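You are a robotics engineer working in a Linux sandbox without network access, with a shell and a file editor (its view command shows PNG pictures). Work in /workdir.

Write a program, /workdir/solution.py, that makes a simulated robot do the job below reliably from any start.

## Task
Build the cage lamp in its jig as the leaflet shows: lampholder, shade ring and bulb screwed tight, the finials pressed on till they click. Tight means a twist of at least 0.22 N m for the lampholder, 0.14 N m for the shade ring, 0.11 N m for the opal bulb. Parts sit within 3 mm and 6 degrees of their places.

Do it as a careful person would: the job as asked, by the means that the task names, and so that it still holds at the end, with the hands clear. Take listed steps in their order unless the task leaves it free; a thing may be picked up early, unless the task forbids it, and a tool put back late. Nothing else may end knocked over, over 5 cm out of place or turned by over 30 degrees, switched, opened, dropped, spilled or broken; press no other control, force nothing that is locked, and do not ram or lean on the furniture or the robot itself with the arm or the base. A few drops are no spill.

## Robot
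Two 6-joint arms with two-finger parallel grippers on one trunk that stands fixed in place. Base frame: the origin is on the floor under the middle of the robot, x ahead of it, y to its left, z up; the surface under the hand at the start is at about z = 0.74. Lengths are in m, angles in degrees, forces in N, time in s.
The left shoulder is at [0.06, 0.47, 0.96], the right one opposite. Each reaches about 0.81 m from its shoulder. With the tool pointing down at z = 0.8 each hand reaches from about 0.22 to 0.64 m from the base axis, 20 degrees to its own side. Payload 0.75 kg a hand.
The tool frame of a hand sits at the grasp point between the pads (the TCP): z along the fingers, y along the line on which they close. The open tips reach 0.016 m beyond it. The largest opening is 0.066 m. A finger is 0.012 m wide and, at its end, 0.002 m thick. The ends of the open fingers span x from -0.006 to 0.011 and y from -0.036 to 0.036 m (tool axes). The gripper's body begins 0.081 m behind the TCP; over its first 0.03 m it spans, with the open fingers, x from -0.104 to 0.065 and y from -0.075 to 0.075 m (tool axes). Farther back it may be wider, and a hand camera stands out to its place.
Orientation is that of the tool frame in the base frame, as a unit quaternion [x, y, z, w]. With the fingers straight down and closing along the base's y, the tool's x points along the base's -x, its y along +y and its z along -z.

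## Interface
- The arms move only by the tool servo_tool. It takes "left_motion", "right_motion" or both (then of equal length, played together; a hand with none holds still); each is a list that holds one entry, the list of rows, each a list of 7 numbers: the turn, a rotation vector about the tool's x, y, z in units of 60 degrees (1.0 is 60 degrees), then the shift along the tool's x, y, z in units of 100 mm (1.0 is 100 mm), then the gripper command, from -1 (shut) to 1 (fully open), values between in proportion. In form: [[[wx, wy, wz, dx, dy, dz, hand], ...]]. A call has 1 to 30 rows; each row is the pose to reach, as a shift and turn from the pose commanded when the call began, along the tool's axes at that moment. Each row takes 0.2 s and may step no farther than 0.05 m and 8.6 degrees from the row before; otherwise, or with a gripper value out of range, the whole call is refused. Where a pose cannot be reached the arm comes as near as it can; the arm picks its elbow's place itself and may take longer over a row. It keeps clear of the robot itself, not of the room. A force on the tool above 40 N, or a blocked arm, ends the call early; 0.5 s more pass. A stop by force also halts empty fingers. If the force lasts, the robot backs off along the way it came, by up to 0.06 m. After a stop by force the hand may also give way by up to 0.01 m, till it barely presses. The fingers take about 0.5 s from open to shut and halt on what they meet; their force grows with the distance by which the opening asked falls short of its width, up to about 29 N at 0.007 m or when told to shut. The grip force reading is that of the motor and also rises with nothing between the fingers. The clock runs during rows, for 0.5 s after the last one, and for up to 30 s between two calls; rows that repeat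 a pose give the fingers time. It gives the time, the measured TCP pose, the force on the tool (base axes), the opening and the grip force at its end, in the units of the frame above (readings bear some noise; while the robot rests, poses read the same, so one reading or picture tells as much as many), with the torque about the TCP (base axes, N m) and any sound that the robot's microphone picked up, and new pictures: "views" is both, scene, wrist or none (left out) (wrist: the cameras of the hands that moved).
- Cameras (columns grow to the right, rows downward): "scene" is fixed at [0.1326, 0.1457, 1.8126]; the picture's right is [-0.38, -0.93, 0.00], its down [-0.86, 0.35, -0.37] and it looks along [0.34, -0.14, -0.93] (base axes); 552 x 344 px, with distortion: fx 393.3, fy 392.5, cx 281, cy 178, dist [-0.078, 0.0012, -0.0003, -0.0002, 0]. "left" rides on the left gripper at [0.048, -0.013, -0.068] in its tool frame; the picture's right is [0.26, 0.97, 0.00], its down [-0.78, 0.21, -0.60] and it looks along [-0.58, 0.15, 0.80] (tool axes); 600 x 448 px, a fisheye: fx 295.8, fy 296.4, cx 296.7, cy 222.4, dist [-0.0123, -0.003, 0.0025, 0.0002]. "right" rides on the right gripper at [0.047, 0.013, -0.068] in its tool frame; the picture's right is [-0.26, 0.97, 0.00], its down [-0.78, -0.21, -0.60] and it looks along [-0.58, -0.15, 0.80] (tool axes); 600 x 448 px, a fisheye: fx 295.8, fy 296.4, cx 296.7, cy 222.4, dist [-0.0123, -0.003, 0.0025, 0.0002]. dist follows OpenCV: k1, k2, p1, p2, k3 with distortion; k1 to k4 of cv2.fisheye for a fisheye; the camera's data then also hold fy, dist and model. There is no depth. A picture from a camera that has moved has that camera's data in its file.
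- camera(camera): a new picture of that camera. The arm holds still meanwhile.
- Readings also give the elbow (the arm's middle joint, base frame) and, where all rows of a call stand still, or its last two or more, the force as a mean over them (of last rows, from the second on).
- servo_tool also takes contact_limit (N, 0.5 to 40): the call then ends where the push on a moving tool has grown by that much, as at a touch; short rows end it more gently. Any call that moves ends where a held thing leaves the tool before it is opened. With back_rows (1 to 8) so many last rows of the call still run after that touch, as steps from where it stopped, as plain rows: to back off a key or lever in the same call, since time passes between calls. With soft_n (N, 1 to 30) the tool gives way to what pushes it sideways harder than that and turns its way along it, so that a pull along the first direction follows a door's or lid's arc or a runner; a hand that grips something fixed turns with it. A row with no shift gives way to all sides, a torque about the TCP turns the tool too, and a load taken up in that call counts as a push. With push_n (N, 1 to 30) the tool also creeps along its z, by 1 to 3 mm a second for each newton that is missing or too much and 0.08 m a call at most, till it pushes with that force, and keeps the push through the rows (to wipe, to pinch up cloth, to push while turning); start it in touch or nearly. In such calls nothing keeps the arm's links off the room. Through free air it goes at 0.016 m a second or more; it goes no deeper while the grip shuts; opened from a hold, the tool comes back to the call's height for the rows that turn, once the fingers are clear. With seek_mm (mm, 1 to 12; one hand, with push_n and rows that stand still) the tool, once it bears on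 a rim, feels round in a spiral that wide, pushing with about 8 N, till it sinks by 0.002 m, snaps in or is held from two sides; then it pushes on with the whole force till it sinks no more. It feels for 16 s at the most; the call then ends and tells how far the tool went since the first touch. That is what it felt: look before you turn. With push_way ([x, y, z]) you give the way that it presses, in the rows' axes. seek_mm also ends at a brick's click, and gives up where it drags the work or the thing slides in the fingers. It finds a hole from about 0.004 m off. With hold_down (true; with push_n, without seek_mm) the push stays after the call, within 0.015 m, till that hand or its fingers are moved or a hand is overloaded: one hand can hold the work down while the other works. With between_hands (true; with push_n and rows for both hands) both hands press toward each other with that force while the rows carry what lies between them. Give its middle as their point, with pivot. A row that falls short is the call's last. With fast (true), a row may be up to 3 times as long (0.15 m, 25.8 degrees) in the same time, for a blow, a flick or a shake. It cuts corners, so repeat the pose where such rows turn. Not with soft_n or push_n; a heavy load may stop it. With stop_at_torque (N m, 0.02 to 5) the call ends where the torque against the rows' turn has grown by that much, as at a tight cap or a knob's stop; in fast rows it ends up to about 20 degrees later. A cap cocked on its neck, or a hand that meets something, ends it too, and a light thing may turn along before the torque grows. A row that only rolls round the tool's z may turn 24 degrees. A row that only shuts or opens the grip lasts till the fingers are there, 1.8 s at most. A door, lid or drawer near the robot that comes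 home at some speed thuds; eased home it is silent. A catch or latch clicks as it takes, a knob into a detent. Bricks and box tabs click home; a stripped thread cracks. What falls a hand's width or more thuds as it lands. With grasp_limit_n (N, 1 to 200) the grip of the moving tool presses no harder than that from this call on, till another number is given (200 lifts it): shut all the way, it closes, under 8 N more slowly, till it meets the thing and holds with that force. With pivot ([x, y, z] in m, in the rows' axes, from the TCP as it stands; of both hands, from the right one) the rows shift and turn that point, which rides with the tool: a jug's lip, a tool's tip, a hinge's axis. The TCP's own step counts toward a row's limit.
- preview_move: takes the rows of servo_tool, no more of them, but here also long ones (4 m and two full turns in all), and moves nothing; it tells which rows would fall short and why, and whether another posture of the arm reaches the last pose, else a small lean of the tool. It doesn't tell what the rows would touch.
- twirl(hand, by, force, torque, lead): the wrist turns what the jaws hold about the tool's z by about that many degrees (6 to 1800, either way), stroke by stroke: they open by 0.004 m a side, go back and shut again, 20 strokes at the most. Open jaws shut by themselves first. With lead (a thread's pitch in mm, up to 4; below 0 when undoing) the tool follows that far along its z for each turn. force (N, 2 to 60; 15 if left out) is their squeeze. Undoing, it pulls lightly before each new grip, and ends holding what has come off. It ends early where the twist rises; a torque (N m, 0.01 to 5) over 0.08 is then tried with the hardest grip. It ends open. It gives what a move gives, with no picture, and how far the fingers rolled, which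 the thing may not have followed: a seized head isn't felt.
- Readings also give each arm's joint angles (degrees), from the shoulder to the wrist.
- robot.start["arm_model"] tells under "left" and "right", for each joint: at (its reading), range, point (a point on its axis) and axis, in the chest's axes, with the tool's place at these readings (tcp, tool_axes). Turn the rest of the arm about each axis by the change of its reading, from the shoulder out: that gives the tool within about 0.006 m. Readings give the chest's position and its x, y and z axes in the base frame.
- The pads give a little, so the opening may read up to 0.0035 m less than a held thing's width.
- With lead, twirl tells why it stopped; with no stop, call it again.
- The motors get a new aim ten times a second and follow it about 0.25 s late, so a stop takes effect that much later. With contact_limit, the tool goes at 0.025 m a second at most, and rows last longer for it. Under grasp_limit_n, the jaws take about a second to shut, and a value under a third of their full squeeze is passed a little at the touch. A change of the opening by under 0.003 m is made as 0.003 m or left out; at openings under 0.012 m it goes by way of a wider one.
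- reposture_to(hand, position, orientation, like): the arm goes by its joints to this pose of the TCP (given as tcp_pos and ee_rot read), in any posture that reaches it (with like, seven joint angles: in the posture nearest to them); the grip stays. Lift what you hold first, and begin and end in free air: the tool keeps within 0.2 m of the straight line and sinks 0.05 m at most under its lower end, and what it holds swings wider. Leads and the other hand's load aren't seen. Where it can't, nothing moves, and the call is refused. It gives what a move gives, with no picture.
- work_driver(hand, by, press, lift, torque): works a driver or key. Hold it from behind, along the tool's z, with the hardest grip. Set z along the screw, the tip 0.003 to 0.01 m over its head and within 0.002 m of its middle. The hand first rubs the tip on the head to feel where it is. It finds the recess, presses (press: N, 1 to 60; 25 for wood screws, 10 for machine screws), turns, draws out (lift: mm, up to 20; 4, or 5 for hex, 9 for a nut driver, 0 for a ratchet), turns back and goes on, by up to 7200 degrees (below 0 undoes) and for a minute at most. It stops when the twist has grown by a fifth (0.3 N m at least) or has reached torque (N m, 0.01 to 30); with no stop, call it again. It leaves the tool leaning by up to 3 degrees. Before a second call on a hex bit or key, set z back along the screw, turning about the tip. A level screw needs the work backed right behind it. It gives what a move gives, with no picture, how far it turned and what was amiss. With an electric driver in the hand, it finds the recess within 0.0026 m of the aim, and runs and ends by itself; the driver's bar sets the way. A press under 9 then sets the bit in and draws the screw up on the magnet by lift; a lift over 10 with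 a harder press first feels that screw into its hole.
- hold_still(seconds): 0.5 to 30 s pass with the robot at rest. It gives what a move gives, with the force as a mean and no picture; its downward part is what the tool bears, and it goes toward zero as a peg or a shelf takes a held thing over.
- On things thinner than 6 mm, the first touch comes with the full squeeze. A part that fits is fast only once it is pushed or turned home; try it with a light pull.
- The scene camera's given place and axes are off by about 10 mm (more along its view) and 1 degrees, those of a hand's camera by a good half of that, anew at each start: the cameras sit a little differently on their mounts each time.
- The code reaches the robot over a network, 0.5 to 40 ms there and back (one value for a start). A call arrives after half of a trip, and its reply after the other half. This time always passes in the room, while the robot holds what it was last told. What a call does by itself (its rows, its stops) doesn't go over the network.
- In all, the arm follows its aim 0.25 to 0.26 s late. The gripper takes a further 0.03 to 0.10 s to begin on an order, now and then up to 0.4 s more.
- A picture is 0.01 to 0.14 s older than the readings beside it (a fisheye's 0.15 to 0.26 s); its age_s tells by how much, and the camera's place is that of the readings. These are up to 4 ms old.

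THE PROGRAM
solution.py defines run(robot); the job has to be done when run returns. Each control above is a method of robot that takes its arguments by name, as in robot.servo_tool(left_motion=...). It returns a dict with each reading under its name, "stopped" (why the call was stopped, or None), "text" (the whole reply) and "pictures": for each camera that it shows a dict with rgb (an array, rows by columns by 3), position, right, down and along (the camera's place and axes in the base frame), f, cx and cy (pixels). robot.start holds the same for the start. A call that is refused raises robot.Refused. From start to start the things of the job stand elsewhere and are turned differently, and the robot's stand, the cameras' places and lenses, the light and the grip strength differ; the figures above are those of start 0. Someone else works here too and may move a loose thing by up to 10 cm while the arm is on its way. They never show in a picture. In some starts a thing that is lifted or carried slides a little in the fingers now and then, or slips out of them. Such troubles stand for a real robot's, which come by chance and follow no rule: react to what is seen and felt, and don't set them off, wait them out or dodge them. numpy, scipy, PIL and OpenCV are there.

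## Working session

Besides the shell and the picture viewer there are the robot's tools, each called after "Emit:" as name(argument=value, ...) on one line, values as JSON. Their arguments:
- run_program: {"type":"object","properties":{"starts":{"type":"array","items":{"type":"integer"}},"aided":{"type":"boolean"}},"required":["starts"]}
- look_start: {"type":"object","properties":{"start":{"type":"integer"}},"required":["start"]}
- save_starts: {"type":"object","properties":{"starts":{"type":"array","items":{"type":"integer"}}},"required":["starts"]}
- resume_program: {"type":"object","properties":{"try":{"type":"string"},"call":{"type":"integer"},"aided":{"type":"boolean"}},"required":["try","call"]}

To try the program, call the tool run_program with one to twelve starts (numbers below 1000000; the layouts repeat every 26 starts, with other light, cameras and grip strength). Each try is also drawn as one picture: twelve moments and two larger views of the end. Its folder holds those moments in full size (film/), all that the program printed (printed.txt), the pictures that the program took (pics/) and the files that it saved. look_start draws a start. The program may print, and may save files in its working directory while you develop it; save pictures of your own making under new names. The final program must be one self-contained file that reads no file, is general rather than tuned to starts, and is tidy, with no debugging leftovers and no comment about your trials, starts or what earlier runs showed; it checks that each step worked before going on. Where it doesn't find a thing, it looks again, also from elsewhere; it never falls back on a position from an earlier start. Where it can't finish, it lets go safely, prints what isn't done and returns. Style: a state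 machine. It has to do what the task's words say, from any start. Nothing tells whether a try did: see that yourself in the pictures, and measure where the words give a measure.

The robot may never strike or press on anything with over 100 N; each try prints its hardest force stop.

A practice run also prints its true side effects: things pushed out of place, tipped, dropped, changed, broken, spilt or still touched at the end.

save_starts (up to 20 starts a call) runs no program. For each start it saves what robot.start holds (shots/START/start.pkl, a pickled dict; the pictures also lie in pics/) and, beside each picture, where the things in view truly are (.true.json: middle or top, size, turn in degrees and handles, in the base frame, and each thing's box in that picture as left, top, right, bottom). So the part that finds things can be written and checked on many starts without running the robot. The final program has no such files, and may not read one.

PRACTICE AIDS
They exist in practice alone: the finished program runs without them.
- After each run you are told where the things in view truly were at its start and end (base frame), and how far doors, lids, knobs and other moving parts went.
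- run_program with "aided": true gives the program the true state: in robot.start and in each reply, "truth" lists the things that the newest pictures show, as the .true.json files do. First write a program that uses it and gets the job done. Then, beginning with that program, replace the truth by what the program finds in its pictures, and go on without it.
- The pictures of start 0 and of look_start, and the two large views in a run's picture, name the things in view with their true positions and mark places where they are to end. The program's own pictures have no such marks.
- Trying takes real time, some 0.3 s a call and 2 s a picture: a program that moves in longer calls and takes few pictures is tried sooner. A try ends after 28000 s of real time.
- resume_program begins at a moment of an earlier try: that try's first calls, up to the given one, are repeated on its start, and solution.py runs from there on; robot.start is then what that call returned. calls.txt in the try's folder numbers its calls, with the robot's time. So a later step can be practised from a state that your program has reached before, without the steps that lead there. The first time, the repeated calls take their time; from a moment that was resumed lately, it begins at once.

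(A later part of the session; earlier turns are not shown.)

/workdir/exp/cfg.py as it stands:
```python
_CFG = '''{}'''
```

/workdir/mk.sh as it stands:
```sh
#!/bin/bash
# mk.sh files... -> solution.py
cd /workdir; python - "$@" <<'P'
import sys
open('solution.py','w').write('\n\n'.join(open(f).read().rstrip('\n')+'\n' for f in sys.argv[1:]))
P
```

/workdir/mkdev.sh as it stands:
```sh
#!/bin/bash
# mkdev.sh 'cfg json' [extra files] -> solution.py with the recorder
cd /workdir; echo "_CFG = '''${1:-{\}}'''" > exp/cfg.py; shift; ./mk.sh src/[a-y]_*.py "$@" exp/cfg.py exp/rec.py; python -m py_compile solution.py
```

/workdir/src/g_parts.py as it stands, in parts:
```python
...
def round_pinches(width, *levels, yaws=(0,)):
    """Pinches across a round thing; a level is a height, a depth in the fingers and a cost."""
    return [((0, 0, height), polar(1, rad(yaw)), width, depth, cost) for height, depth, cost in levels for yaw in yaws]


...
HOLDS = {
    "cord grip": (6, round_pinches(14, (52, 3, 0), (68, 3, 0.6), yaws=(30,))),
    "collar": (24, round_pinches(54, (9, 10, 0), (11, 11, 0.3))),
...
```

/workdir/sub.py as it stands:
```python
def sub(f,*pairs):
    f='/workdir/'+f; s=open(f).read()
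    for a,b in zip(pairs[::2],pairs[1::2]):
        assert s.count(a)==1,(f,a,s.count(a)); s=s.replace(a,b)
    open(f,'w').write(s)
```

```bash
cd /workdir && cat src/j_cell.py
```

```text
# -------------------------------------------------------------------- cell

# Poses of a hand over the table: x, distance to its own side, z, and inward yaw and lean.
SURVEY = [(0.44, 0.42, 1.06, -5, -8), (0.42, 0.52, 1.04, 80, 10), (0.5, 0.39, 1.04, 50, -20), (0.46, 0.24, 1.07, 20, 0),
          (0.42, 0.25, 1.04, -25, -25), (0.38, 0.10, 1.04, -70, -12), (0.29, 0.14, 1.04, 5, -5), (0.42, 0.06, 1.03, 45, 25)]
PARK = (0.27, 0.42, 1.07, 20, 0)
STEM = ("cord grip", "hub", "lampholder", "shade ring", "bulb")


def posture(side, x, y, z, yaw, lean):
    s = SIDES[side]
    return backward(side, pose([x, -s * y, z], tool_axes(s * rad(yaw), rad(lean))))


class Cell:
    """The robot and what it knows of the things on the table."""

    def __init__(self, robot):
        self.robot, self.things, self.heard = robot, [], ""
        self.floor, self.sway = 0.96, np.eye(4)
        self.arms = [Arm(self, side) for side in SIDES]
        for arm in self.arms:
            arm.read(robot.start)
            arm.linkage.mount = inverse(told_pose(robot.start, arm.side)) @ told_camera(robot.start["pictures"][arm.side])

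    def call(self, name, **arguments):
        reply = getattr(self.robot, name)(**arguments)
        for arm in self.arms:
            arm.read(reply)
        self.heard += reply["text"]
        return reply

    def look(self, arm):
        return View(arm, self.robot.camera(camera=arm.side)["pictures"][arm.side])

    def named(self, name):
        return [thing for thing in self.things if thing.name == name]

    @property
    def jig(self):
        return self.named("jig")[0]

    @property
    def fitted(self):
        return self.named("jig") + [thing for thing in self.things if thing.seat]

    @property
    def holder(self):
        return next((arm for arm in self.arms if arm.load), None)

    def spheres(self, without=()):
        return np.vstack([BODY] + [thing.spheres() for thing in self.things if thing not in without])

    def lift_for(self, thing):
        """How far a thing has to rise to come free."""
        for seat in seats_for(thing.name, self.fitted):
            off = apply(inverse(seat.place), thing.place[:3, 3])
            if norm(off[:2]) < 0.015:
                return max(seat.entry + HOVER - off[2], 0.003)
        return LIFT

    def free_spots(self, radius):
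        """Clear places on the table that both hands reach, best first."""
        spots = apply(self.jig.place, np.stack(np.meshgrid(np.arange(-0.19, 0.12, 0.02), np.arange(-0.3, 0.4, 0.02), 0), -1).reshape(-1, 3))
        room = cKDTree(self.spheres()[:, :2]).query(spots[:, :2])[0] - radius
        reach = np.max([norm(spots[:, :2] - shoulder(side)[:2], axis=1) for side in SIDES], 0)
        costs = np.maximum(reach, 0.58) - np.minimum(room, 0.07) - 0.7 * np.minimum(norm(spots - self.jig.place[:3, 3], axis=1), 0.2)
        return [pose(spots[k]) for k in np.argsort(costs) if room[k] > 0.03 and spots[k, 0] > SLAB[0] + 0.1]

    def path_to(self, arm, goal, margin=0.022):
        without = [own.load for own in self.arms]
        return route(arm, goal, Obstacles(np.vstack([self.spheres(without), arm.other.spheres()]), self.floor), margin)

    def go(self, arm, goal, then=()):
        """Takes an arm to a posture. The other arm makes room for that and for the postures to follow."""
        other, idle = arm.other, posture(arm.other.side, *PARK)
        movable = not other.load and travel(other.q, idle) > 0.03
        crowded = Obstacles(other.spheres(), 0).gaps(arm.spheres(np.array([goal, *then]))).min() < 0.02
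        path = None if crowded and movable else self.path_to(arm, goal)
        if path is None and movable:
            self.go_alone(other, idle)
        self.go_alone(arm, goal, path)

    def go_alone(self, arm, goal, path=None):
        for margin in (0.022, 0.008, 0.002):
            path = self.path_to(arm, goal, margin) if path is None else path
        if path is None:
            arm.troubles.append(goal)
            raise Setback(f"no path was found for the {arm.side} arm")
        arm.follow(path, 0.035 if arm.load else 0.045)
        arm.arrive(goal)

    def lay_down(self, arm):
        """Lowers the load to the table just as it hangs in the fingers, and lets it go."""
        thing, clutter = arm.load, Obstacles(self.spheres([arm.load]), 0)
        drop = (arm.spheres() @ [0, 0, 1, -1]).min() - TABLE
        for spot, yaw in product(self.free_spots(0.03)[::3], SIXTHS):
            tool = shifted(turned(arm.tool, yaw * UP, thing.middle), np.r_[spot[:2, 3] - thing.middle[:2], -drop])
            postures = arm.linkage.joints(np.array([raised(tool, 0.02), tool, arm.before(tool)]))
            if arm.strain(postures).max() < 2 and clutter.gaps(arm.spheres(postures)).min() > 0.015:
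                self.go(arm, postures[0])
                arm.slide(tool)
                return arm.let_go(arm.held)
        raise Setback(f"there is no room to put the {thing.name} down")

    def watch(self, arm, points, spared=NOTHING, **wishes):
        """Views of the points by an empty hand that keeps clear of the spared spheres: one, or none."""
        screens = np.vstack([self.spheres(), arm.other.spheres(loaded=False)])
        for _, goal in viewpoints(arm, points, Obstacles(np.vstack([screens, spared])), screens, **wishes)[:4]:
            with suppress(Stopped):
                if travel(goal, arm.q) < 0.001:
                    if arm.opening < OPEN:
                        arm.move_fingers(OPEN)
                    return [self.look(arm)]
                path = self.path_to(arm, goal)
                if path is not None:
                    arm.opening = OPEN
                    self.go_alone(arm, goal, path)
                    return [self.look(arm)]
        return []

    def measure(self, guesses, views, drift=0.001, landmarks=()):
        return Fit(guesses, views, lambda thing: self.spheres([thing]), drift, landmarks)

    def sway_lamp(self, sway):
        for thing in self.fitted[1:]:
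            thing.place = sway @ inverse(self.sway) @ thing.place
        self.sway = sway

    def gauge(self, ways, views):
        """Measures things, each within its ways, against the jig and the lamp, or against the hoop once that is on.
        The lamp may sway a little, and it may have turned for good in its socket."""
        self.sway_lamp(np.eye(4))
        jig, guesses = self.jig, [Guess([thing], ways[thing]) for thing in ways]
        hoop = [thing for thing in self.named("hoop") if thing.seat]
        if hoop:
            return self.measure(guesses + [Guess(hoop, freedom(0.001, 0.3, 1))], views, 0.002, hoop)
        stem = [thing for thing in self.fitted if thing.name in STEM]
        cage = [] if seats_for("rib", self.fitted) else [thing for thing in self.named("rib") if thing.seat]
        guesses.append(Guess([jig]))
        if stem:
            guesses.append(Guess(stem + cage, np.hstack([swings(stem[0], jig.middle, np.eye(3), (0.4, 0.4, 2)), freedom(0.0003)])))
        fit = self.measure(guesses, views, 0.0016, [jig] + stem + cage)
        self.sway_lamp(guesses[-1].move)
        self.sway = self.sway @ turned(np.eye(4), -rotvec(self.sway[:3, :3]) * UP, jig.middle)
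        return fit

    def fit_load(self, arm, views, fit_within):
        """Fits a load within its slack. If it is not plain to see there, looks for it wherever it can
        have slid and swung to between the pads."""
        thing, grip, fit = arm.load, arm.grip, fit_within(arm.slack())
        if fit.support[thing] < PLAIN_TO_SEE:
            spheres, slides = self.spheres([thing]), np.linspace(-0.03, 0.03, 9)
            grips = [pose((x, 0, z), rot(1, rad(swing))) @ grip for x, z, swing in product(slides, slides, range(-24, 25, 12))]
            _, place = likeliest(try_guess(thing.name, arm.tool @ other, 1.6 * arm.slack(), views, spheres, 0.0016) for other in grips
                            if norm(apply(other, thing.shape.beads)[:, ::2], axis=1).min() < 0.012)
            arm.take(thing, inverse(arm.tool) @ place)
            if fit_within(arm.slack()).support[thing] > fit.support[thing] + 0.08:
                raise Setback(f"the {thing.name} has slid in the fingers")
            arm.take(thing, grip)
        if fit.support[thing] < LIKELY:
            raise Setback(f"the {thing.name} is not seen in the hand")
        return fit

    def gauge_load(self, carry, views, leeway):
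        """Measures how a part sits in the fingers and, for a finial, how its rib leans."""
        arm, thing, base, ways = carry.arm, carry.thing, carry.seat.base, {}
        if thing.name == "rib":
            carry.square_up()
        if base.name == "rib":
            base.sit_on(base.seat)
            ways[base] = swings(base, base.place[:3, 3], base.place[:3, :3], (0.6, 0.3, 1.5))
        fit = self.fit_load(arm, views, lambda slack: self.gauge({thing: leeway * slack, **ways}, views))
        if base in ways:
            base.place = fit.places[base]
        arm.take(thing, inverse(arm.tool) @ fit.places[thing])
        carry.doubt = fit.doubt(thing, base, carry.mouth(carry.seat.entry))

    def perch(self, thing, seat_place, rims, views):
        """Puts a part where the views show it best: on its seat, or caught on a rim over it. Returns the support."""
        found = []
        for height in (0, *rims):
            thing.place = seat_place @ pose(height * UP)
            fit = self.gauge({thing: seated(thing)}, views)
            found.append((fit.support[thing], fit.places[thing]))
            if fit.support[thing] > PLAIN_TO_SEE:
                break
        support, thing.place = likeliest(found)
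        return support

    def chart(self, views, near=None):
        """A chart of the whole table, or of its part near a point."""
        corners = apply(self.jig.place, oblong(-0.23, 0.33, -0.65, 0.65, 0))[:, :2]
        low, high = corners.min(0), corners.max(0)
        return Chart(views, low, high) if near is None else Chart(views, *(np.clip(near[:2], low, high) + [[-0.2], [0.2]]))

    def candidates(self, name, chart, levels, most, ways):
        """Poses for a kind of thing that is not placed yet, each with its support, best first."""
        spheres, stands = self.spheres(), self.named("racks") + [self.jig]
        taken, under = cKDTree(self.spheres(stands)[:, :2]), cKDTree(np.vstack([t.spheres()[:, :2] for t in stands]))

        def allowed(point):
            on_stand = under.query(point[:2])[0] < (0.008 if point[2] < TABLE + 0.005 else 0.006 + shape_of(name).radius / 2)
            return taken.query(point[:2])[0] > 0.008 and on_stand == (point[2] > TABLE + 0.005)

        found = [likeliest(try_guess(name, guess, ways, chart.views, spheres) for guess in group)
                 for group in chart.guesses(name, levels, most, allowed)]
        return sorted(found, key=lambda fit: -fit[0] * (0.85 + 0.15 * fit[1][2, 2]))

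    def adopt(self, name, found, count=1, least=SURE):
        """Adds things at the best of the found poses that are sure enough and apart."""
        for support, place in found:
            thing = Thing(name, place)
            if (support > least and len(self.named(name)) < count
                    and all(norm(thing.middle - like.middle) > 0.014 for like in self.named(name))):
                self.things.append(thing)

    def look_round(self, point):
        """Views of the table about a point, from above and from several sides."""
        points = np.r_[point[:2], TABLE + 0.02] + np.vstack([ring(0.04, 0, 6), ring(0.1, 0, 12)])
        spared = balls(-120, 120, -120, 120, 0, 100, 50) + np.r_[point[:2], TABLE, 0]
        arm, views = min(self.arms, key=lambda arm: norm(shoulder(arm.side) - point)), []
        for _ in range(3):
            views += self.watch(arm, points, spared, far=0.24, dip=rad(55), beside=views)
        return views

    def find_more(self, name, views, near=None):
        """Looks for one more thing of a kind: near a point, or all over the table and then closer
        at doubtful places. Tells whether it was found."""
        count = len(self.named(name)) + 1
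        found = self.candidates(name, self.chart(views, near), [0, 0.012, 0.024], 6, resting(name, 0.004)) if views else []
        self.adopt(name, found, count)
        doubtful = [place[:3, 3] for _, place in found[:2] if near is None]
        return len(self.named(name)) == count or any(self.find_more(name, self.look_round(spot), spot) for spot in doubtful)

    def scan(self, rise=0.0):
        """Views of the whole table from both hands."""
        left, right = self.arms
        views = []
        for arm, stops in ((right, SURVEY[::-1]), (left, SURVEY)):
            for x, y, z, yaw, lean in stops:
                goal = posture(arm.side, x, y, z + rise, yaw, lean + 200 * rise)
                if Obstacles(self.spheres()).gaps(arm.spheres(goal)).min() > 0.02:
                    with suppress(Setback):
                        self.go(arm, goal)
                        views.append(self.look(arm))
        return views

    def take_stock(self, views):
        """Calibrates the arms on views of the whole table, and finds the jig, the racks, the leaflet and the parts."""
        calibrate(views, 0.002, 20)
        calibrate(views, 0.0015, 6)
        self.adopt("jig", sorted((try_guess("jig", guess, freedom(0.004, spin=1.5), views, NOTHING)
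                                  for guess in Chart(views, (0.25, -0.4), (0.7, 0.7)).jig_guesses()), key=lambda fit: -fit[0]))
        if not self.things:
            raise Setback("the jig was not found")
        jig, racks = self.jig, Thing("racks", self.jig.place)
        calibrate(views, 0.00125, 3, [apply(jig.place, corners.reshape(-1, 3) / 1000) for corners in RAISED])
        racks.place = self.measure([Guess([racks], freedom(0.002, spin=0.7))], views).places[racks]
        jig.place = try_guess("jig", racks.place, freedom(0.001), views, NOTHING)[1]
        self.things.append(racks)
        chart, home = self.chart(views), racks.place
        self.adopt("leaflet", self.candidates("leaflet", chart, [0], 2, freedom(0.012, 1, 2)), least=0)
        self.adopt("rib", [try_guess("rib", home @ t, freedom(0.002, 1, 2, 0.001), views, self.spheres()) for t in RIB_HOMES], 6, LIKELY)
        self.adopt("cord grip", [try_guess("cord grip", home @ GRIP_HOME, freedom(0.002, 1, 5), views, self.spheres())], 1, LIKELY)
        self.adopt("bulb", [try_guess("bulb", home @ BULB_HOME, freedom(0.002, 2, lift=0.002), views, self.spheres())])
        for name, height in (("hub", 0), ("hoop", 0.012), ("collar", 0), ("shade ring", 0.024), ("sleeve", 0), ("bulb", 0),
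                             ("lampholder", 0.024), ("finial", 0)):
            if not self.named(name):
                self.adopt(name, self.candidates(name, chart, [height], 2 + 4 * KIT[name] // 3, resting(name, 0.004)), KIT[name])
        self.floor = TABLE
        for name in (KIT - Counter(thing.name for thing in self.things)).elements():
            self.find_more(name, views)
```

```bash
cd /workdir && cat src/k_job.py
```

```text
# ------------------------------------------------------------ state machine

class Job:
    """Each state is a method that does one piece of the work and returns the next state."""

    PATIENCE = 8

    def __init__(self, robot, cell=None):
        self.cell = cell or Cell(robot)
        self.carries, self.tidied, self.setbacks = [], [], Counter()
        self.wanted, self.turner, self.lost = next(iter(ASSEMBLY)), None, False
        self.goes = self.presses = 0

    def run(self, state):
        while state:
            state = self.step(state)

    def step(self, state):
        try:
            return state()
        except (Setback, self.cell.robot.Refused) as setback:
            print(f"{state.__name__}: {setback}")
            self.setbacks[len(self.cell.fitted)] += 1
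            self.lost = isinstance(setback, Lost)
            return self.recover if self.failures < self.PATIENCE + 3 else self.finish

    @property
    def failures(self):
        """How often the present step has gone wrong."""
        return self.setbacks[len(self.cell.fitted)]

    @property
    def carry(self):
        return self.carries[0]

    def survey(self):
        """Looks over the table."""
        cell = self.cell
        for arm in cell.arms:
            arm.take_aim()
        cell.take_stock(cell.scan(0.004 * self.failures))
        return self.tidy

    def tidy(self):
        """Moves parts away from the jig that the growing lamp would put out of reach."""
        cell, order = self.cell, list(ASSEMBLY)
        lamp = finished_lamp(cell.jig)
        for thing in cell.things:
            if (thing.name in order[order.index(self.wanted) + 1:] and not thing.seat and thing not in self.tidied
                    and norm((thing.middle - cell.jig.middle)[:2]) < 0.19):
                self.tidied.append(thing)
                earlier = order[:order.index(thing.name)]
                gone = [thing] + [other for other in cell.things if other.name in earlier]
                obstacles = Obstacles(np.vstack([cell.spheres(gone)] + [part.spheres() for part in lamp if part.name in earlier]))
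                if min(thing.grips.costs_at(arm, thing.place, LIFT, obstacles).min() for arm in cell.arms) > 1.8:
                    self.carries = next(Carrier(cell, [thing]).aside(), [])
                    if self.carries:
                        return self.fetch
        return self.choose

    def choose(self):
        """Picks the leaflet's next step and plans its carries."""
        cell, self.carries, self.turner = self.cell, [], None
        if self.failures >= self.PATIENCE:
            return self.finish
        for self.wanted in ASSEMBLY:
            seats = seats_for(self.wanted, cell.fitted)
            if seats:
                loose = [thing for thing in cell.named(self.wanted) if not thing.seat]
                if not loose:
                    return self.search_table
                self.carries = Carrier(cell, loose).plan(seats[0])
                if not self.carries:
                    raise Setback(f"no way was found to carry the {self.wanted}")
                return self.fetch
        return self.finish

    def fetch(self):
        """Brings the hand in front of the thing and looks whether it is still there."""
        cell, carry = self.cell, self.carry
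        arm, thing, tool = carry.arm, carry.thing, carry.thing.place @ carry.hold
        arm.opening = opening_for(carry.width)
        cell.go(arm, arm.joints(arm.before(tool)), arm.joints([tool, raised(tool, cell.lift_for(thing))]))
        if arm.other.load:
            views = [cell.look(arm), cell.look(arm.other)]
            fit = cell.fit_load(arm.other, views, lambda slack: cell.measure([Guess([thing], 1.2 * slack)], views, 0.0016))
        else:
            fit = cell.measure([Guess([thing], resting(thing.name, 0.002))], [cell.look(arm)])
        if fit.support[thing] < LIKELY:
            raise Lost(f"the {thing.name} is not where it was")
        thing.place = shifted(fit.places[thing], fit.drifts[0])
        return self.grasp

    def grasp(self):
        """Closes the fingers on the thing and lifts it, or takes it over from the other hand."""
        cell, carry = self.cell, self.carry
        arm, thing, place, giver = carry.arm, carry.thing, carry.thing.place, carry.arm.other
        if giver.load:
            giver.grip = inverse(giver.tool) @ place
        arm.settle(place @ carry.hold, thing.middle, 0.0015, 0.002)
        arm.move_fingers(0)
        cell.heard = ""
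        if not max(carry.width - 0.005, 0.002) < arm.width < carry.width + 0.003:
            raise Lost(f"the fingers missed the {thing.name}")
        lift = cell.lift_for(thing)
        arm.take(thing, inverse(arm.tool) @ place)
        carry.square_up()
        if giver.load:
            giver.let_go(giver.held)
        else:
            arm.slide(raised(arm.tool, lift))
        return self.bring

    def bring(self):
        """Carries the thing to a point over its seat, or to where the other hand takes it."""
        cell, carry, arm = self.cell, self.carry, self.carry.arm
        if len(self.carries) > 1:
            cell.go(arm, arm.joints(carry.tool(0)))
            self.carries.pop(0)
            return self.fetch
        cell.go(arm, arm.joints(carry.tool(carry.seat.entry + HOVER)), arm.joints([carry.tool(0), arm.before(carry.tool(0))]))
        self.goes = self.presses = 0
        return self.align if carry.seat.base else self.set_down

    def set_down(self):
        """Leaves the thing on the table."""
        carry = self.carry
        carry.arm.slide(carry.tool(-0.003), 0.008)
        carry.arm.let_go(carry.width)
        carry.thing.place = carry.goal
        return self.tidy

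    def align(self):
        """Measures the held part against the lamp: from its own hand, and from the other one at as many sides as it takes."""
        cell, carry, arm = self.cell, self.carry, self.carry.arm
        spared = arm.spheres(arm.joints([carry.tool(0), arm.before(carry.tool(0))]), OPEN).reshape(-1, 4)
        views = [cell.look(arm)]
        for _ in range(3):
            more = cell.watch(arm.other, carry.landmarks(), spared, beside=views)
            if more or len(views) == 1:
                views += more
                cell.gauge_load(carry, views, 1 + 0.3 * (self.goes > 0) + min(self.failures, 3) / 3)
            if not more or norm(carry.doubt) < (0.0004 if self.failures else 0.0006):
                break
        return self.probe if carry.thing.name in LIGHT else self.insert

    def insert(self):
        """Lowers a firmly held part past each rim on its way and onto its seat, by feel."""
        carry, name = self.carry, self.carry.thing.name
        for rim in carry.seat.rims:
            for go in range(6):
                if not carry.past(rim):
                    carry.try_rim(rim, go, self.failures)
            if not carry.past(rim):
                raise Setback(f"the {name} did not go in")
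        if not carry.sink_to(THREADS[name].travel if name in THREADS else 0):
            raise Setback(f"the {name} did not go all the way down")
        return self.screw if name in THREADS else self.release

    def probe(self):
        """Has one go at the seat with a part that may swing in the fingers."""
        carry = self.carry
        carry.try_rim(carry.seat.entry, self.goes, self.failures)
        self.goes += 1
        return self.lower if carry.past(carry.seat.entry) else self.back_off

    def lower(self):
        """Lowers that part all the way, and looks whether it has gone in or has only swung aside."""
        cell, carry = self.cell, self.carry
        for step in (0.009, 0.013):
            carry.ease_down(step)
            cell.gauge_load(carry, [cell.look(arm) for arm in cell.arms], 1.3)
            if carry.offset > 0.004 or not carry.past(carry.seat.entry):
                break
            if carry.thing.name == "finial":
                return self.press
            if carry.height < 0.003:
                return self.release
        return self.back_off

    def back_off(self):
        """Lifts the part after a miss, so that it springs back in the pads."""
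        self.carry.withdraw()
        if self.goes > 3:
            raise Setback(f"the {self.carry.thing.name} did not go in")
        return self.align

    def press(self):
        """Presses the finial down, harder each time, until it is heard to click."""
        carry, (force, wiggle) = self.carry, PRESSES[self.presses]
        self.presses += 1
        with suppress(Stopped):
            carry.arm.press(carry.tool(carry.height), carry.thing.middle, force, wiggle)
        if "snap" in self.cell.heard or "click" in self.cell.heard:
            return self.leave
        if carry.arm.emptied or self.presses == len(PRESSES):
            raise Setback("the finial did not click")
        return self.lower

    def screw(self):
        """Leaves the part on its thread and takes the best grip for turning."""
        cell, carry = self.cell, self.carry
        self.turner = turner = Turner(cell, carry.thing, carry.seat, self.turner.turns if self.turner else 0.0)
        if carry.arm.load:
            carry.arm.let_go(carry.width)
        carry.thing.place, arm = turner.place, turner.arm
        arm.opening = opening_for(turner.width)
        cell.go(arm, arm.joints(arm.before(turner.tool(0))), arm.joints(turner.sweep(0, turner.steps)))
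        arm.slide(turner.tool(0))
        return self.tighten

    def tighten(self):
        """Gives the part one more stroke; it has to get tight after about the turns that its thread has."""
        turner, thing = self.turner, self.carry.thing
        turner.stroke()
        if not turner.tight:
            if turner.turns > turner.thread.turns + 3:
                raise Lost(f"the {thing.name} does not get tight")
            return self.tighten
        if turner.turns < turner.thread.turns - 1.5:
            raise Setback(f"the {thing.name} jams on its thread")
        return self.leave

    def leave(self):
        """Lets go of a part that is fast."""
        hand, carry = self.turner or self.carry, self.carries.pop()
        carry.thing.sit_on(carry.seat)
        hand.arm.let_go(hand.width)
        return self.choose

    def release(self):
        """Leaves the part on its seat."""
        self.carry.arm.let_go(self.carry.width)
        return self.verify

    def verify(self):
        """Looks whether the part sits on its seat; if it seems not to, looks again from elsewhere."""
        cell, carry, thing = self.cell, self.carry, self.carry.thing
        views = [cell.look(arm) for arm in cell.arms]
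        for arm in (*cell.arms, None):
            if cell.perch(thing, carry.goal, carry.seat.rims, views) > LIKELY and carry.height < 0.004:
                thing.sit_on(carry.seat)
                return self.choose
            if arm:
                views = views[-2:] + cell.watch(arm, carry.landmarks(), beside=views[-1:])
        raise Lost(f"the {thing.name} is not on its seat")

    def recover(self):
        """Frees the hands from whatever they met, and goes on with what they still hold."""
        cell = self.cell
        if not self.carries:
            return self.choose if cell.things else self.survey
        for arm in cell.arms:
            if arm.emptied:
                arm.load, self.lost = None, True
        carry, arm = self.carry, (self.turner or self.carry).arm
        if not arm.load and norm(arm.tool[:3, 3] - carry.thing.middle) < carry.thing.shape.radius + 0.02:
            arm.troubles.append(arm.q)
            arm.let_go(carry.width)
        if not cell.holder:
            return self.search if self.lost else self.screw if self.turner else self.choose
        if carry.at_seat and arm.load:
            carry.withdraw()
        return self.replan

    def replan(self):
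        """Finds another way with the held part: to its seat, or to the table, from where it is taken anew."""
        cell, arm, name = self.cell, self.cell.holder, self.carry.thing.name
        arm.troubles.append(arm.q)
        carrier = Carrier(cell, [arm.load])
        onward = name == self.wanted and self.failures < self.PATIENCE and (self.failures % 3 or name in PEGS)
        plan = onward and carrier.plan(seats_for(name, cell.fitted)[0]) or next(carrier.aside(), None)
        if plan:
            self.carries = plan
            return self.bring
        cell.lay_down(arm)
        return self.search

    def search(self):
        """Looks for a lost part: on the lamp if it was there, and on the table around its last place."""
        cell, carry, thing = self.cell, self.carry, self.carry.thing
        point = thing.middle
        if carry.at_seat:
            views = [view for arm in cell.arms for view in cell.watch(arm, carry.landmarks())]
            if cell.perch(thing, carry.goal, carry.seat.rims, views) > SURE:
                return self.choose
        cell.things.remove(thing)
        self.carries = []
        cell.find_more(thing.name, cell.look_round(point), point)
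        return self.tidy

    def search_table(self):
        """Looks all over the table for the part that is wanted next."""
        if not self.cell.find_more(self.wanted, self.cell.scan(0.04 + 0.004 * self.failures)):
            raise Setback(f"no {self.wanted} was found")
        return self.choose

    def finish(self):
        """Clears the hands and tells what is not done."""
        cell = self.cell
        for arm in cell.arms:
            with suppress(Setback, cell.robot.Refused):
                if arm.load:
                    cell.lay_down(arm)
                cell.go(arm, posture(arm.side, *PARK))
        undone = KIT - Counter(thing.name for thing in cell.fitted)
        print("Not fitted: " + ", ".join(f"{count} x {name}" for name, count in undone.items()) if undone else "The lamp is built.")


def run(robot):
    job = Job(robot)
    job.run(job.survey)
```

```bash
cd /workdir && export OMP_NUM_THREADS=1 && python - <<'E'
from sub import sub
sub('src/g_parts.py', '''round_pinches(14, (52, 3, 0), (68, 3, 0.6), yaws=(30,))''', '''round_pinches(14, (52, 3, 0), (68, 3, 0.6), (45, 11, 3), yaws=(30,))''')
E
sed -n 1,200p exp/rec.py; cat exp/pm.sh; cat cl.sh
```

```text
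# ---- dev recorder (not part of the final program)
import re as _re, pickle as _pk, os as _os, glob as _gl, json as _js, time as _tm, traceback as _tb
np.set_printoptions(linewidth=200, suppress=True, precision=2)
_R = dict(state='', n=0, last=0, t=0.0, robot=None, job=None, reply=None, fits=0, index=[], log=None, truth=None)
class _Pickler(_pk.Pickler):
    def persistent_id(s, o):
        if isinstance(o, type) and globals().get(o.__name__) is o: return ('c', o.__name__)
        if o is _R['robot'] and o is not None: return ('r',)
class _Unpickler(_pk.Unpickler):
    def persistent_load(s, p): return globals()[p[1]] if p[0] == 'c' else _R['robot']
def _dump(o, f):
    with open(f, 'wb') as h: _Pickler(h, 4).dump(o)
def _load(f):
    with open(f, 'rb') as h: return _Unpickler(h).load()
View.__getstate__ = lambda s: {k: v for k, v in s.__dict__.items() if k not in ('rgb', 'free', 'tint')}
def _vset(s, d): s.__dict__.update(d); s.rgb = np.asarray(s.picture['rgb'], np.float32)
View.__setstate__ = _vset
def _log(*a):
    if _R['log']: print(*a, file=_R['log'], flush=True)
def _f(v, k=1, d=1): return '[' + ' '.join('%.*f' % (d, x * k) for x in np.ravel(v)) + ']'
def _rel(job, arm):
    if not job.carries: return ''
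    c = job.carry
    if c.arm is not arm: return ''
    try:
        t = (inverse(c.goal) @ arm.load.place) if arm.load else inverse(c.thing.place @ c.hold) @ arm.tool
        if arm.load: return 'seat' + _f(arm.load.place[:3, 3] - c.goal[:3, 3], 1e3) + _f(np.degrees(c.goal[:3, :3] @ rotvec(t[:3, :3])))
        return 'hold' + _f(t[:3, 3], 1e3) + _f(np.degrees(rotvec(t[:3, :3])))
    except Exception as e: return repr(e)
class _Robot:
    def __init__(s, r): s.r = r; s.start = r.start; s.Refused = r.Refused
    def __getattr__(s, name):
        f = getattr(s.r, name)
        def call(**k):
            r = f(**k); _R['n'] += 1
            if 'time_s' in r: _R.update(last=_R['n'], t=r['time_s'], reply=r)
            if r.get('truth'): _R['truth'] = r['truth']
            _R['pending'] = (name, k, r)
            if name == 'camera': _log('  %d camera %s' % (_R['n'], k.get('camera')))
            return r
        return call
_call0 = Cell.call
def _call(s, name, **k):
    r = _call0(s, name, **k)
    sides = [a for a in s.arms if a.side + '_motion' in k or k.get('hand') == a.side]
    extra = ' '.join(l for l in r['text'].splitlines() if not l.startswith(('left_', 'right_', 'chest', 'time')))
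    for a in sides or s.arms:
        _log('  %d %.1fs %s %s%s %s %s w%.1f F%s T%s %s %s' % (_R['n'], r['time_s'], name[:5], a.side[0], len(k[a.side + '_motion'][0]) if a.side + '_motion' in k else '',
             ''.join('%s=%s ' % (x, y) for x, y in k.items() if x not in ('left_motion', 'right_motion', 'hand', 'position', 'orientation', 'like')), _rel(_R['job'], a), a.width * 1e3, _f(a.force, 1, 0), _f(a.torque, 1, 2), r['stopped'] or '', _re.sub(r"\w+ joints allow a turn[^]]*]", "", extra)[:300]))
    job = _R['job']
    if job.carries and job.carry.thing.name in _R['cfg'].get('extra', ()) and _R['state'] in ('insert', 'press', 'probe', 'lower') and name == 'servo_tool':
        arms = [job.carry.arm.other] + [job.carry.arm] * (job.carry.thing.name == 'hoop')
        _dump(dict(cell=s, carry=job.carry, views=[s.look(a) for a in arms]), 'fit/%04d_x.pkl' % _R['last'])
    return r
Cell.call = _call
_measure0 = Cell.measure
def _measure(s, guesses, views, *a, **k):
    fit = _measure0(s, guesses, views, *a, **k); _R['fits'] += 1
    name = 'fit/%04d_%d_%s.pkl' % (_R['n'], _R['fits'], guesses[0].things[0].name.replace(' ', ''))
    if len(views) < 8: _dump(dict(cell=s, guesses=[(t, g.ways) for g in guesses for t in g.things], groups=guesses, views=views, places=[fit.places[t] for g in guesses for t in g.things], drifts=fit.drifts, truth=_R['truth']), name)
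    _log('  FIT', name[4:-4], len(views), ' | '.join(' '.join('%s %.2f/%d' % (t.name, fit.support[t], fit.seen[t]) for t in g.things) + (' d%s%s' % (_f(fit.places[g.things[0]][:3, 3] - g.things[0].place[:3, 3], 1e3), _f(np.degrees(rotvec(g.move[:3, :3])))) if g.ways.size else '')
         for g in guesses), 'drift', _f(fit.drifts, 1e3))
    return fit
Cell.measure = _measure
_SKIPPED = ('lampholder', 'sleeve', 'shade ring', 'bulb')
for _n in _SKIPPED: SHAPES['x' + _n] = SHAPES[_n]
def _probe(cell):
    open('/workdir/probe.pkl', 'w').close(); out = []; chance = np.random.default_rng(0)
    while len(out) < 260:
        arm = cell.arms[len(out) % 2]; g = SIDES[arm.side]
        a = pose([.40, -g * chance.uniform(-.2, .3), chance.choice([.76, .8, .9, 1.0, 1.1, 1.2])], tool_axes(chance.uniform(-np.pi, np.pi), chance.uniform(-.7, .9)))
        b = shifted(a, [-.36, 0, 0]); q = backward(arm.side, np.array([between(a, b, x) for x in np.linspace(0, 1, 6)]))
        if not np.isfinite(arm.strain(q)).all() or np.ptp(q, axis=0).max() > 1.5: continue
        o = inverse(forward(arm.side, arm.aim))
        rows = [np.r_[rotvec((o @ t)[:3, :3]) / rad(60), (o @ t)[:3, 3] / .1, 1].tolist() for t in [between(a, b, x) for x in np.linspace(0, 1, 25)]]
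        try: text = cell.robot.r.preview_move(**{arm.side + '_motion': [rows]})['text']
        except Exception as e: text = repr(e)
        out.append((arm.side, a, b, text))
    _pk.dump(out, open('/workdir/probe.pkl', 'wb'))
_step0 = Job.step
def _step(s, state):
    what = s.carry.thing.name if s.carries else ''
    name = 'ck/%04d_%02d_%s.pkl' % (_R['last'], len(_R['index']) % 100, state.__name__)
    _dump((s, state.__name__), name)
    r = _R['reply']; _R['index'].append((_os.path.abspath(name), state.__name__, _R['last'], _R['t'], np.r_[r['left_tcp_pos'], r['right_tcp_pos'], r['left_width'], r['right_width']]))
    _pk.dump(_R['index'], open('ck/index.pkl', 'wb'))
    _log('%s %s (call %d, %.0fs, cpu %.0f) wall %s' % (state.__name__.upper(), what, _R['last'], _R['t'], _tm.process_time(), _os.popen('date +%T').read().strip())); _R['state'] = state.__name__
    if _R['cfg'].get('skip') and state.__name__ == 'choose' and len(s.cell.fitted) == 4:
        for n in _SKIPPED:
            for t in s.cell.named(n): t.name = 'x' + n
            seat = seats_for(n, s.cell.fitted)[0]; t = Thing(n, seat.place); t.seat = seat
            if n == 'lampholder':
                for a in s.cell.arms: s.cell.go_alone(a, posture(a.side, *PARK))
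            s.cell.things.append(t)
    if state.__name__ == 'tidy' and _R['cfg'].get('probe') and not _os.path.exists('/workdir/probe.pkl'): _probe(s.cell)
    stop = _R['cfg'].get('stop')
    if stop and state.__name__ == stop[0] and (len(stop) < 2 or what == stop[1]) and (len(stop) < 3 or sum(t.name == what and t.seat is not None for t in s.cell.things) >= stop[2]): return None
    nxt = _step0(s, state)
    if state.__name__ in ('choose', 'tidy') and s.carries and nxt and nxt.__name__ == 'fetch':
        _log('  PLAN', ' + '.join('%s %s cost %.1f lean %d>%d' % (k.thing.name, k.arm.side, k.cost, np.degrees(np.arccos(-.99999*(k.thing.place @ k.hold)[2, 2])), np.degrees(np.arccos(-.99999*(k.goal @ k.hold)[2, 2]))) for k in s.carries))
    return nxt
Job.step = _step
_gauge0 = Cell.gauge_load
def _gauge(s, carry, *a):
    _gauge0(s, carry, *a); _log('  GAUGED', _rel(_R['job'], carry.arm), 'doubt', _f(carry.doubt[:2], 1e3, 2))
Cell.gauge_load = _gauge
_learn0 = Arm.arrive
def _learn(s, goal):
    with open('learn.pkl', 'ab') as h: _pk.dump((s.side, s.load.name if s.load else '', goal, s.q, s.middle, _R['n']), h)
    _learn0(s, goal)
Arm.arrive = _learn
_stock0 = Cell.take_stock
def _stock(s, views, *a, **k):
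    _dump(dict(cell=s, views=views), 'survey%d.pkl' % _R['n']); _stock0(s, views, *a, **k)
    _log('  STOCK', ' '.join('%s%s' % (t.name, _f(t.middle, 1e3, 0)) for t in s.things))
Cell.take_stock = _stock
_setback0 = Setback.__init__
def _setback(s, *a): _setback0(s, *a); _log('  SETBACK', *a)
Setback.__init__ = _setback
def run(robot):
    for d in ('ck', 'fit'): _os.makedirs(d, exist_ok=True)
    r = _R['robot'] = _Robot(robot); _R['log'] = open('log.txt', 'w'); _R['reply'] = st = robot.start
    _R['cfg'] = cfg = _js.loads(_CFG)
    if cfg.get('skip'): globals()['STEM'] = ('cord grip', 'hub')
    try:
        if st['time_s'] > 0.5:
            now = np.r_[st['left_tcp_pos'], st['right_tcp_pos'], st['left_width'], st['right_width']]
            rows = [row for f in sorted(_gl.glob('/workdir/runs/*/ck/index.pkl')) if cfg.get('try', '') in f for row in _pk.load(open(f, 'rb')) if row[1] in cfg.get('state', row[1])]
            row = min(rows, key=lambda row: round(norm(row[4] - now) * 1e3 + abs(row[3] - st['time_s']) * 0.1, 2))
            print('resume', row[0], row[3], st['time_s'], norm(row[4] - now)); _R.update(n=row[2], last=row[2], t=st['time_s'])
            job, state = _load(row[0]); _R['job'] = job
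            for a in job.cell.arms: a.read(st)
            for k, v in Job(None, job.cell).__dict__.items(): job.__dict__.setdefault(k, v)
            job.run(getattr(job, cfg.get('enter', state)))
        else:
            job = _R['job'] = Job(r); job.run(job.survey)
    except Exception:
        _log(_tb.format_exc()); print(_tb.format_exc()[-700:])
    print('ended at call', _R['n'], 'time %.0f' % _R['t'], 'fitted', sum(t.seat is not None for t in _R['job'].cell.things))
#!/bin/bash
# mock on many layouts, two at a time
cd /workdir; export OMP_NUM_THREADS=1; mkdir -p v/mock; for n in "$@"; do echo $n; done | xargs -P 2 -I{} sh -c 'timeout 900 python mock.py {} > v/mock/{}.txt 2>&1'; for n in "$@"; do cat v/mock/$n.txt; done
#!/bin/bash
# cl.sh RUN from to [width]: very compact log
./lg.sh $1 $2 $3 400 | sed -E 's/^  FIT [0-9]+_[0-9]+_[a-z]+ /FIT /; s/ \| jig.*drift/ dr/; s/ T\[[^]]*\]//; s/ \(call.*//; s/stopped in row/row/; s/ +/ /g; s/\(the readings.*//; s/\((left|right) hand\)//' | cut -c1-${4:-150} | tr '\n' ' ' | sed -E 's/ +/ /g; s/ (PLAN|SETBACK|ALIGN|FETCH|RECOVER)/\n\1/g'; echo
```

```bash
cd /workdir && cat mock.py
```

```text
from dev import *
import traceback
class Robot:
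    """kinematic stand-in: the arms follow their aims exactly"""
    def __init__(s):
        s.t=0; s.calls=0; s.pics=0; s.cmd={k:forward(k,posture(k,*PARK)) for k in SIDES}; s.w={k:.066 for k in SIDES}; s.job=None
        s.start=s.reply(); s.start['pictures']={k:s.pic(k) for k in SIDES}
    def mount(s,k):
        g=SIDES[k]; return pose([.048,.013*g,-.068],Rotation.from_matrix(np.array([[-.26*g,.97,0],[-.78,-.21*g,-.6],[-.58,-.15*g,.8]]).T).as_matrix())
    def now(s,k):
        q=backward(k,s.cmd[k]); 
        if s.job: a=[a for a in s.job.cell.arms if a.side==k][0]; q=2*q-a.led(q)
        return forward(k,q)
    def pic(s,k):
        c=s.now(k)@s.mount(k)
        return dict(position=c[:3,3],right=c[:3,0],down=c[:3,1],along=c[:3,2],f=295.8,fy=296.4,cx=296.7,cy=222.4,dist=[-.0123,-.003,.0025,.0002],rgb=np.zeros((448,600,3),np.uint8))
    def reply(s):
        r=dict(stopped=None,text='click',time_s=s.t); s.calls+=1
        for k in SIDES:
            t=s.now(k); r.update({k+'_tcp_pos':t[:3,3],k+'_ee_rot':Rotation.from_matrix(t[:3,:3]).as_quat(),k+'_width':s.w[k],k+'_ft_force':[0,0,0],k+'_torque':[0,0,0]})
        return r
    def camera(s,camera): s.pics+=1; return dict(pictures={camera:s.pic(camera)})
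    def reposture_to(s,hand,position,orientation,like): s.cmd[hand]=pose(position,Rotation.from_quat(orientation).as_matrix()); s.t+=.8; return s.reply()
    def servo_tool(s,**k):
        for side in SIDES:
            if side+'_motion' in k:
                rows=np.array(k[side+'_motion'][0]); assert len(rows)<=30 and np.isfinite(rows).all(); r=rows[-1]
                s.cmd[side]=s.cmd[side]@pose(r[3:6]*.1,turn(r[:3]*rad(60))); s.t+=.2*len(rows)+.5
                w=(r[6]+1)/2*.066
                if 'stop_at_torque' in k: s.job.turner.twist=9; s.job.turner.turns=4
                s.w[side]=w if w>0 else (s.w[side] if s.shut.get(side) else s.job.carry.width-.001); s.shut[side]=w==0
        return s.reply()
    shut={}
    class Refused(Exception): pass
class FakeFit:
    def __init__(s,guesses,views):
        s.places={t:t.place for g in guesses for t in g.things}; s.support={t:.8 for t in s.places}; s.drifts=np.zeros((len(views),3))
    def doubt(s,*a): return np.array([.0003,0,0])
Cell.measure=lambda s,g,v,*a:FakeFit(g,v)
import dev
_route=dev.route; STATS=[]
def _r(arm,goal,ob,margin=0.022):
    t=time.time(); p=_route(arm,goal,ob,margin)
    STATS.append((time.time()-t,margin,-1 if p is None else len(p),0 if p is None else travel(np.vstack([arm.q,p])[1:],np.vstack([arm.q,p])[:-1]).sum()/max(.05,travel(arm.q,goal)))); return p
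dev.route=_r
def mock(n,verbose=True,hook=None):
    r=Robot(); job=Job(r); r.job=job; c=job.cell
    c.things=[Thing(a,b) for a,b in pickle.load(open('/workdir/shots/%d/found.pkl'%n,'rb'))]; c.floor=TABLE
    for a,e in zip(c.arms,pickle.load(open('/workdir/shots/%d/errors.pkl'%n,'rb'))): a.linkage.errors=e
    for a in c.arms: a.read(r.reply()); a.take_aim()
    state=job.tidy; t0=time.time(); line=''
    while state:
        t1=time.time(); name=state.__name__
        try: state=state()
        except Setback as e:
            print(n,'SETBACK in',name,e); break
        if verbose and name in('choose','tidy') and state==job.fetch:
            def d(k):
                a=k.thing.place@k.hold; b=k.goal@k.hold
                return '%s%.1f(%d>%d)'%(k.arm.side[0],k.cost,np.degrees(np.arccos(-.99999*a[2,2])),np.degrees(np.arccos(-.99999*b[2,2])))
            line+=' %s:%s%s'%(job.carry.thing.name[:4],'+'.join(d(k) for k in job.carries),'' if job.carries[-1].seat.base else '*')
        if hook: hook(job,name)
        if time.time()-t1>4: line+=' [%s %.0fs]'%(name,time.time()-t1)
    print(n,c.jig.place[:2,3],'cpu %.0f sim %.0f calls %d pics %d'%(time.time()-t0,r.t,r.calls,r.pics),line,flush=True)
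    print('   routes %d, %.0fs, slow:'%(len(STATS),sum(s[0] for s in STATS)),' '.join('%.0fs/%g/%d/%.1f'%s for s in STATS if s[0]>1.5 or s[2]<0)); STATS.clear()
    return job
if __name__=='__main__':
    for n in sys.argv[1:]: mock(int(n))
```

```bash
cd /workdir && export OMP_NUM_THREADS=1 && exp/pm.sh 6 23 && cp -r src src_020 && ./mkdev.sh '{}'
```

```text
The lamp is built.
6 [ 0.48 -0.14] cpu 65 sim 860 calls 312 pics 120  fini:r0.8(24>24)* fini:r0.1(12>12)* cord:r0.4(23>24) coll:r0.4(24>24) hub:r4.7(56>56) lamp:r0.0(12>12) slee:r0.6(0>0) shad:r0.2(0>0) bulb:r3.3(6>84) rib:l3.0(55>48)+r0.0(37>40) rib:l2.7(53>44)+r0.0(42>41) rib:l1.1(45>44) rib:l2.4(41>11)+r0.0(2>0) rib:l2.6(41>24)+r0.0(2>0) rib:l2.5(33>21)+r0.0(14>12) hoop:r0.1(0>0) fini:r0.1(24>23) fini:r0.5(30>28) fini:r0.0(12>12) fini:r0.6(24>23) fini:r0.2(12>11) fini:l1.7(44>44)
   routes 85, 18s, slow: 3s/0.022/3/1.4 2s/0.022/-1/0.0
The lamp is built.
23 [ 0.47 -0.1 ] cpu 72 sim 853 calls 316 pics 120  fini:r0.7(24>24)* [tidy 4s] cord:r0.1(0>0) coll:r0.4(12>12) hub:r0.1(12>12) lamp:r2.1(18>72) slee:r1.0(24>24) shad:r0.3(12>12) bulb:r4.5(20>72) rib:l3.0(55>38)+r0.0(37>40) rib:l2.9(45>32)+r0.0(48>47) rib:l0.8(42>41) rib:l2.5(41>9)+r0.0(2>0) rib:l2.7(41>44)+r0.0(32>30) rib:l2.7(33>33)+r0.0(26>24) hoop:r0.3(6>12) fini:r0.2(24>23) fini:r1.1(30>28) fini:r0.0(12>12) fini:l0.7(36>36) fini:l1.6(0>0)* fini:r0.0(12>13) fini:l0.6(36>36)
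   routes 86, 24s, slow: 3s/0.022/3/1.3 2s/0.022/3/1.4 3s/0.022/3/1.2 2s/0.022/3/1.7
```

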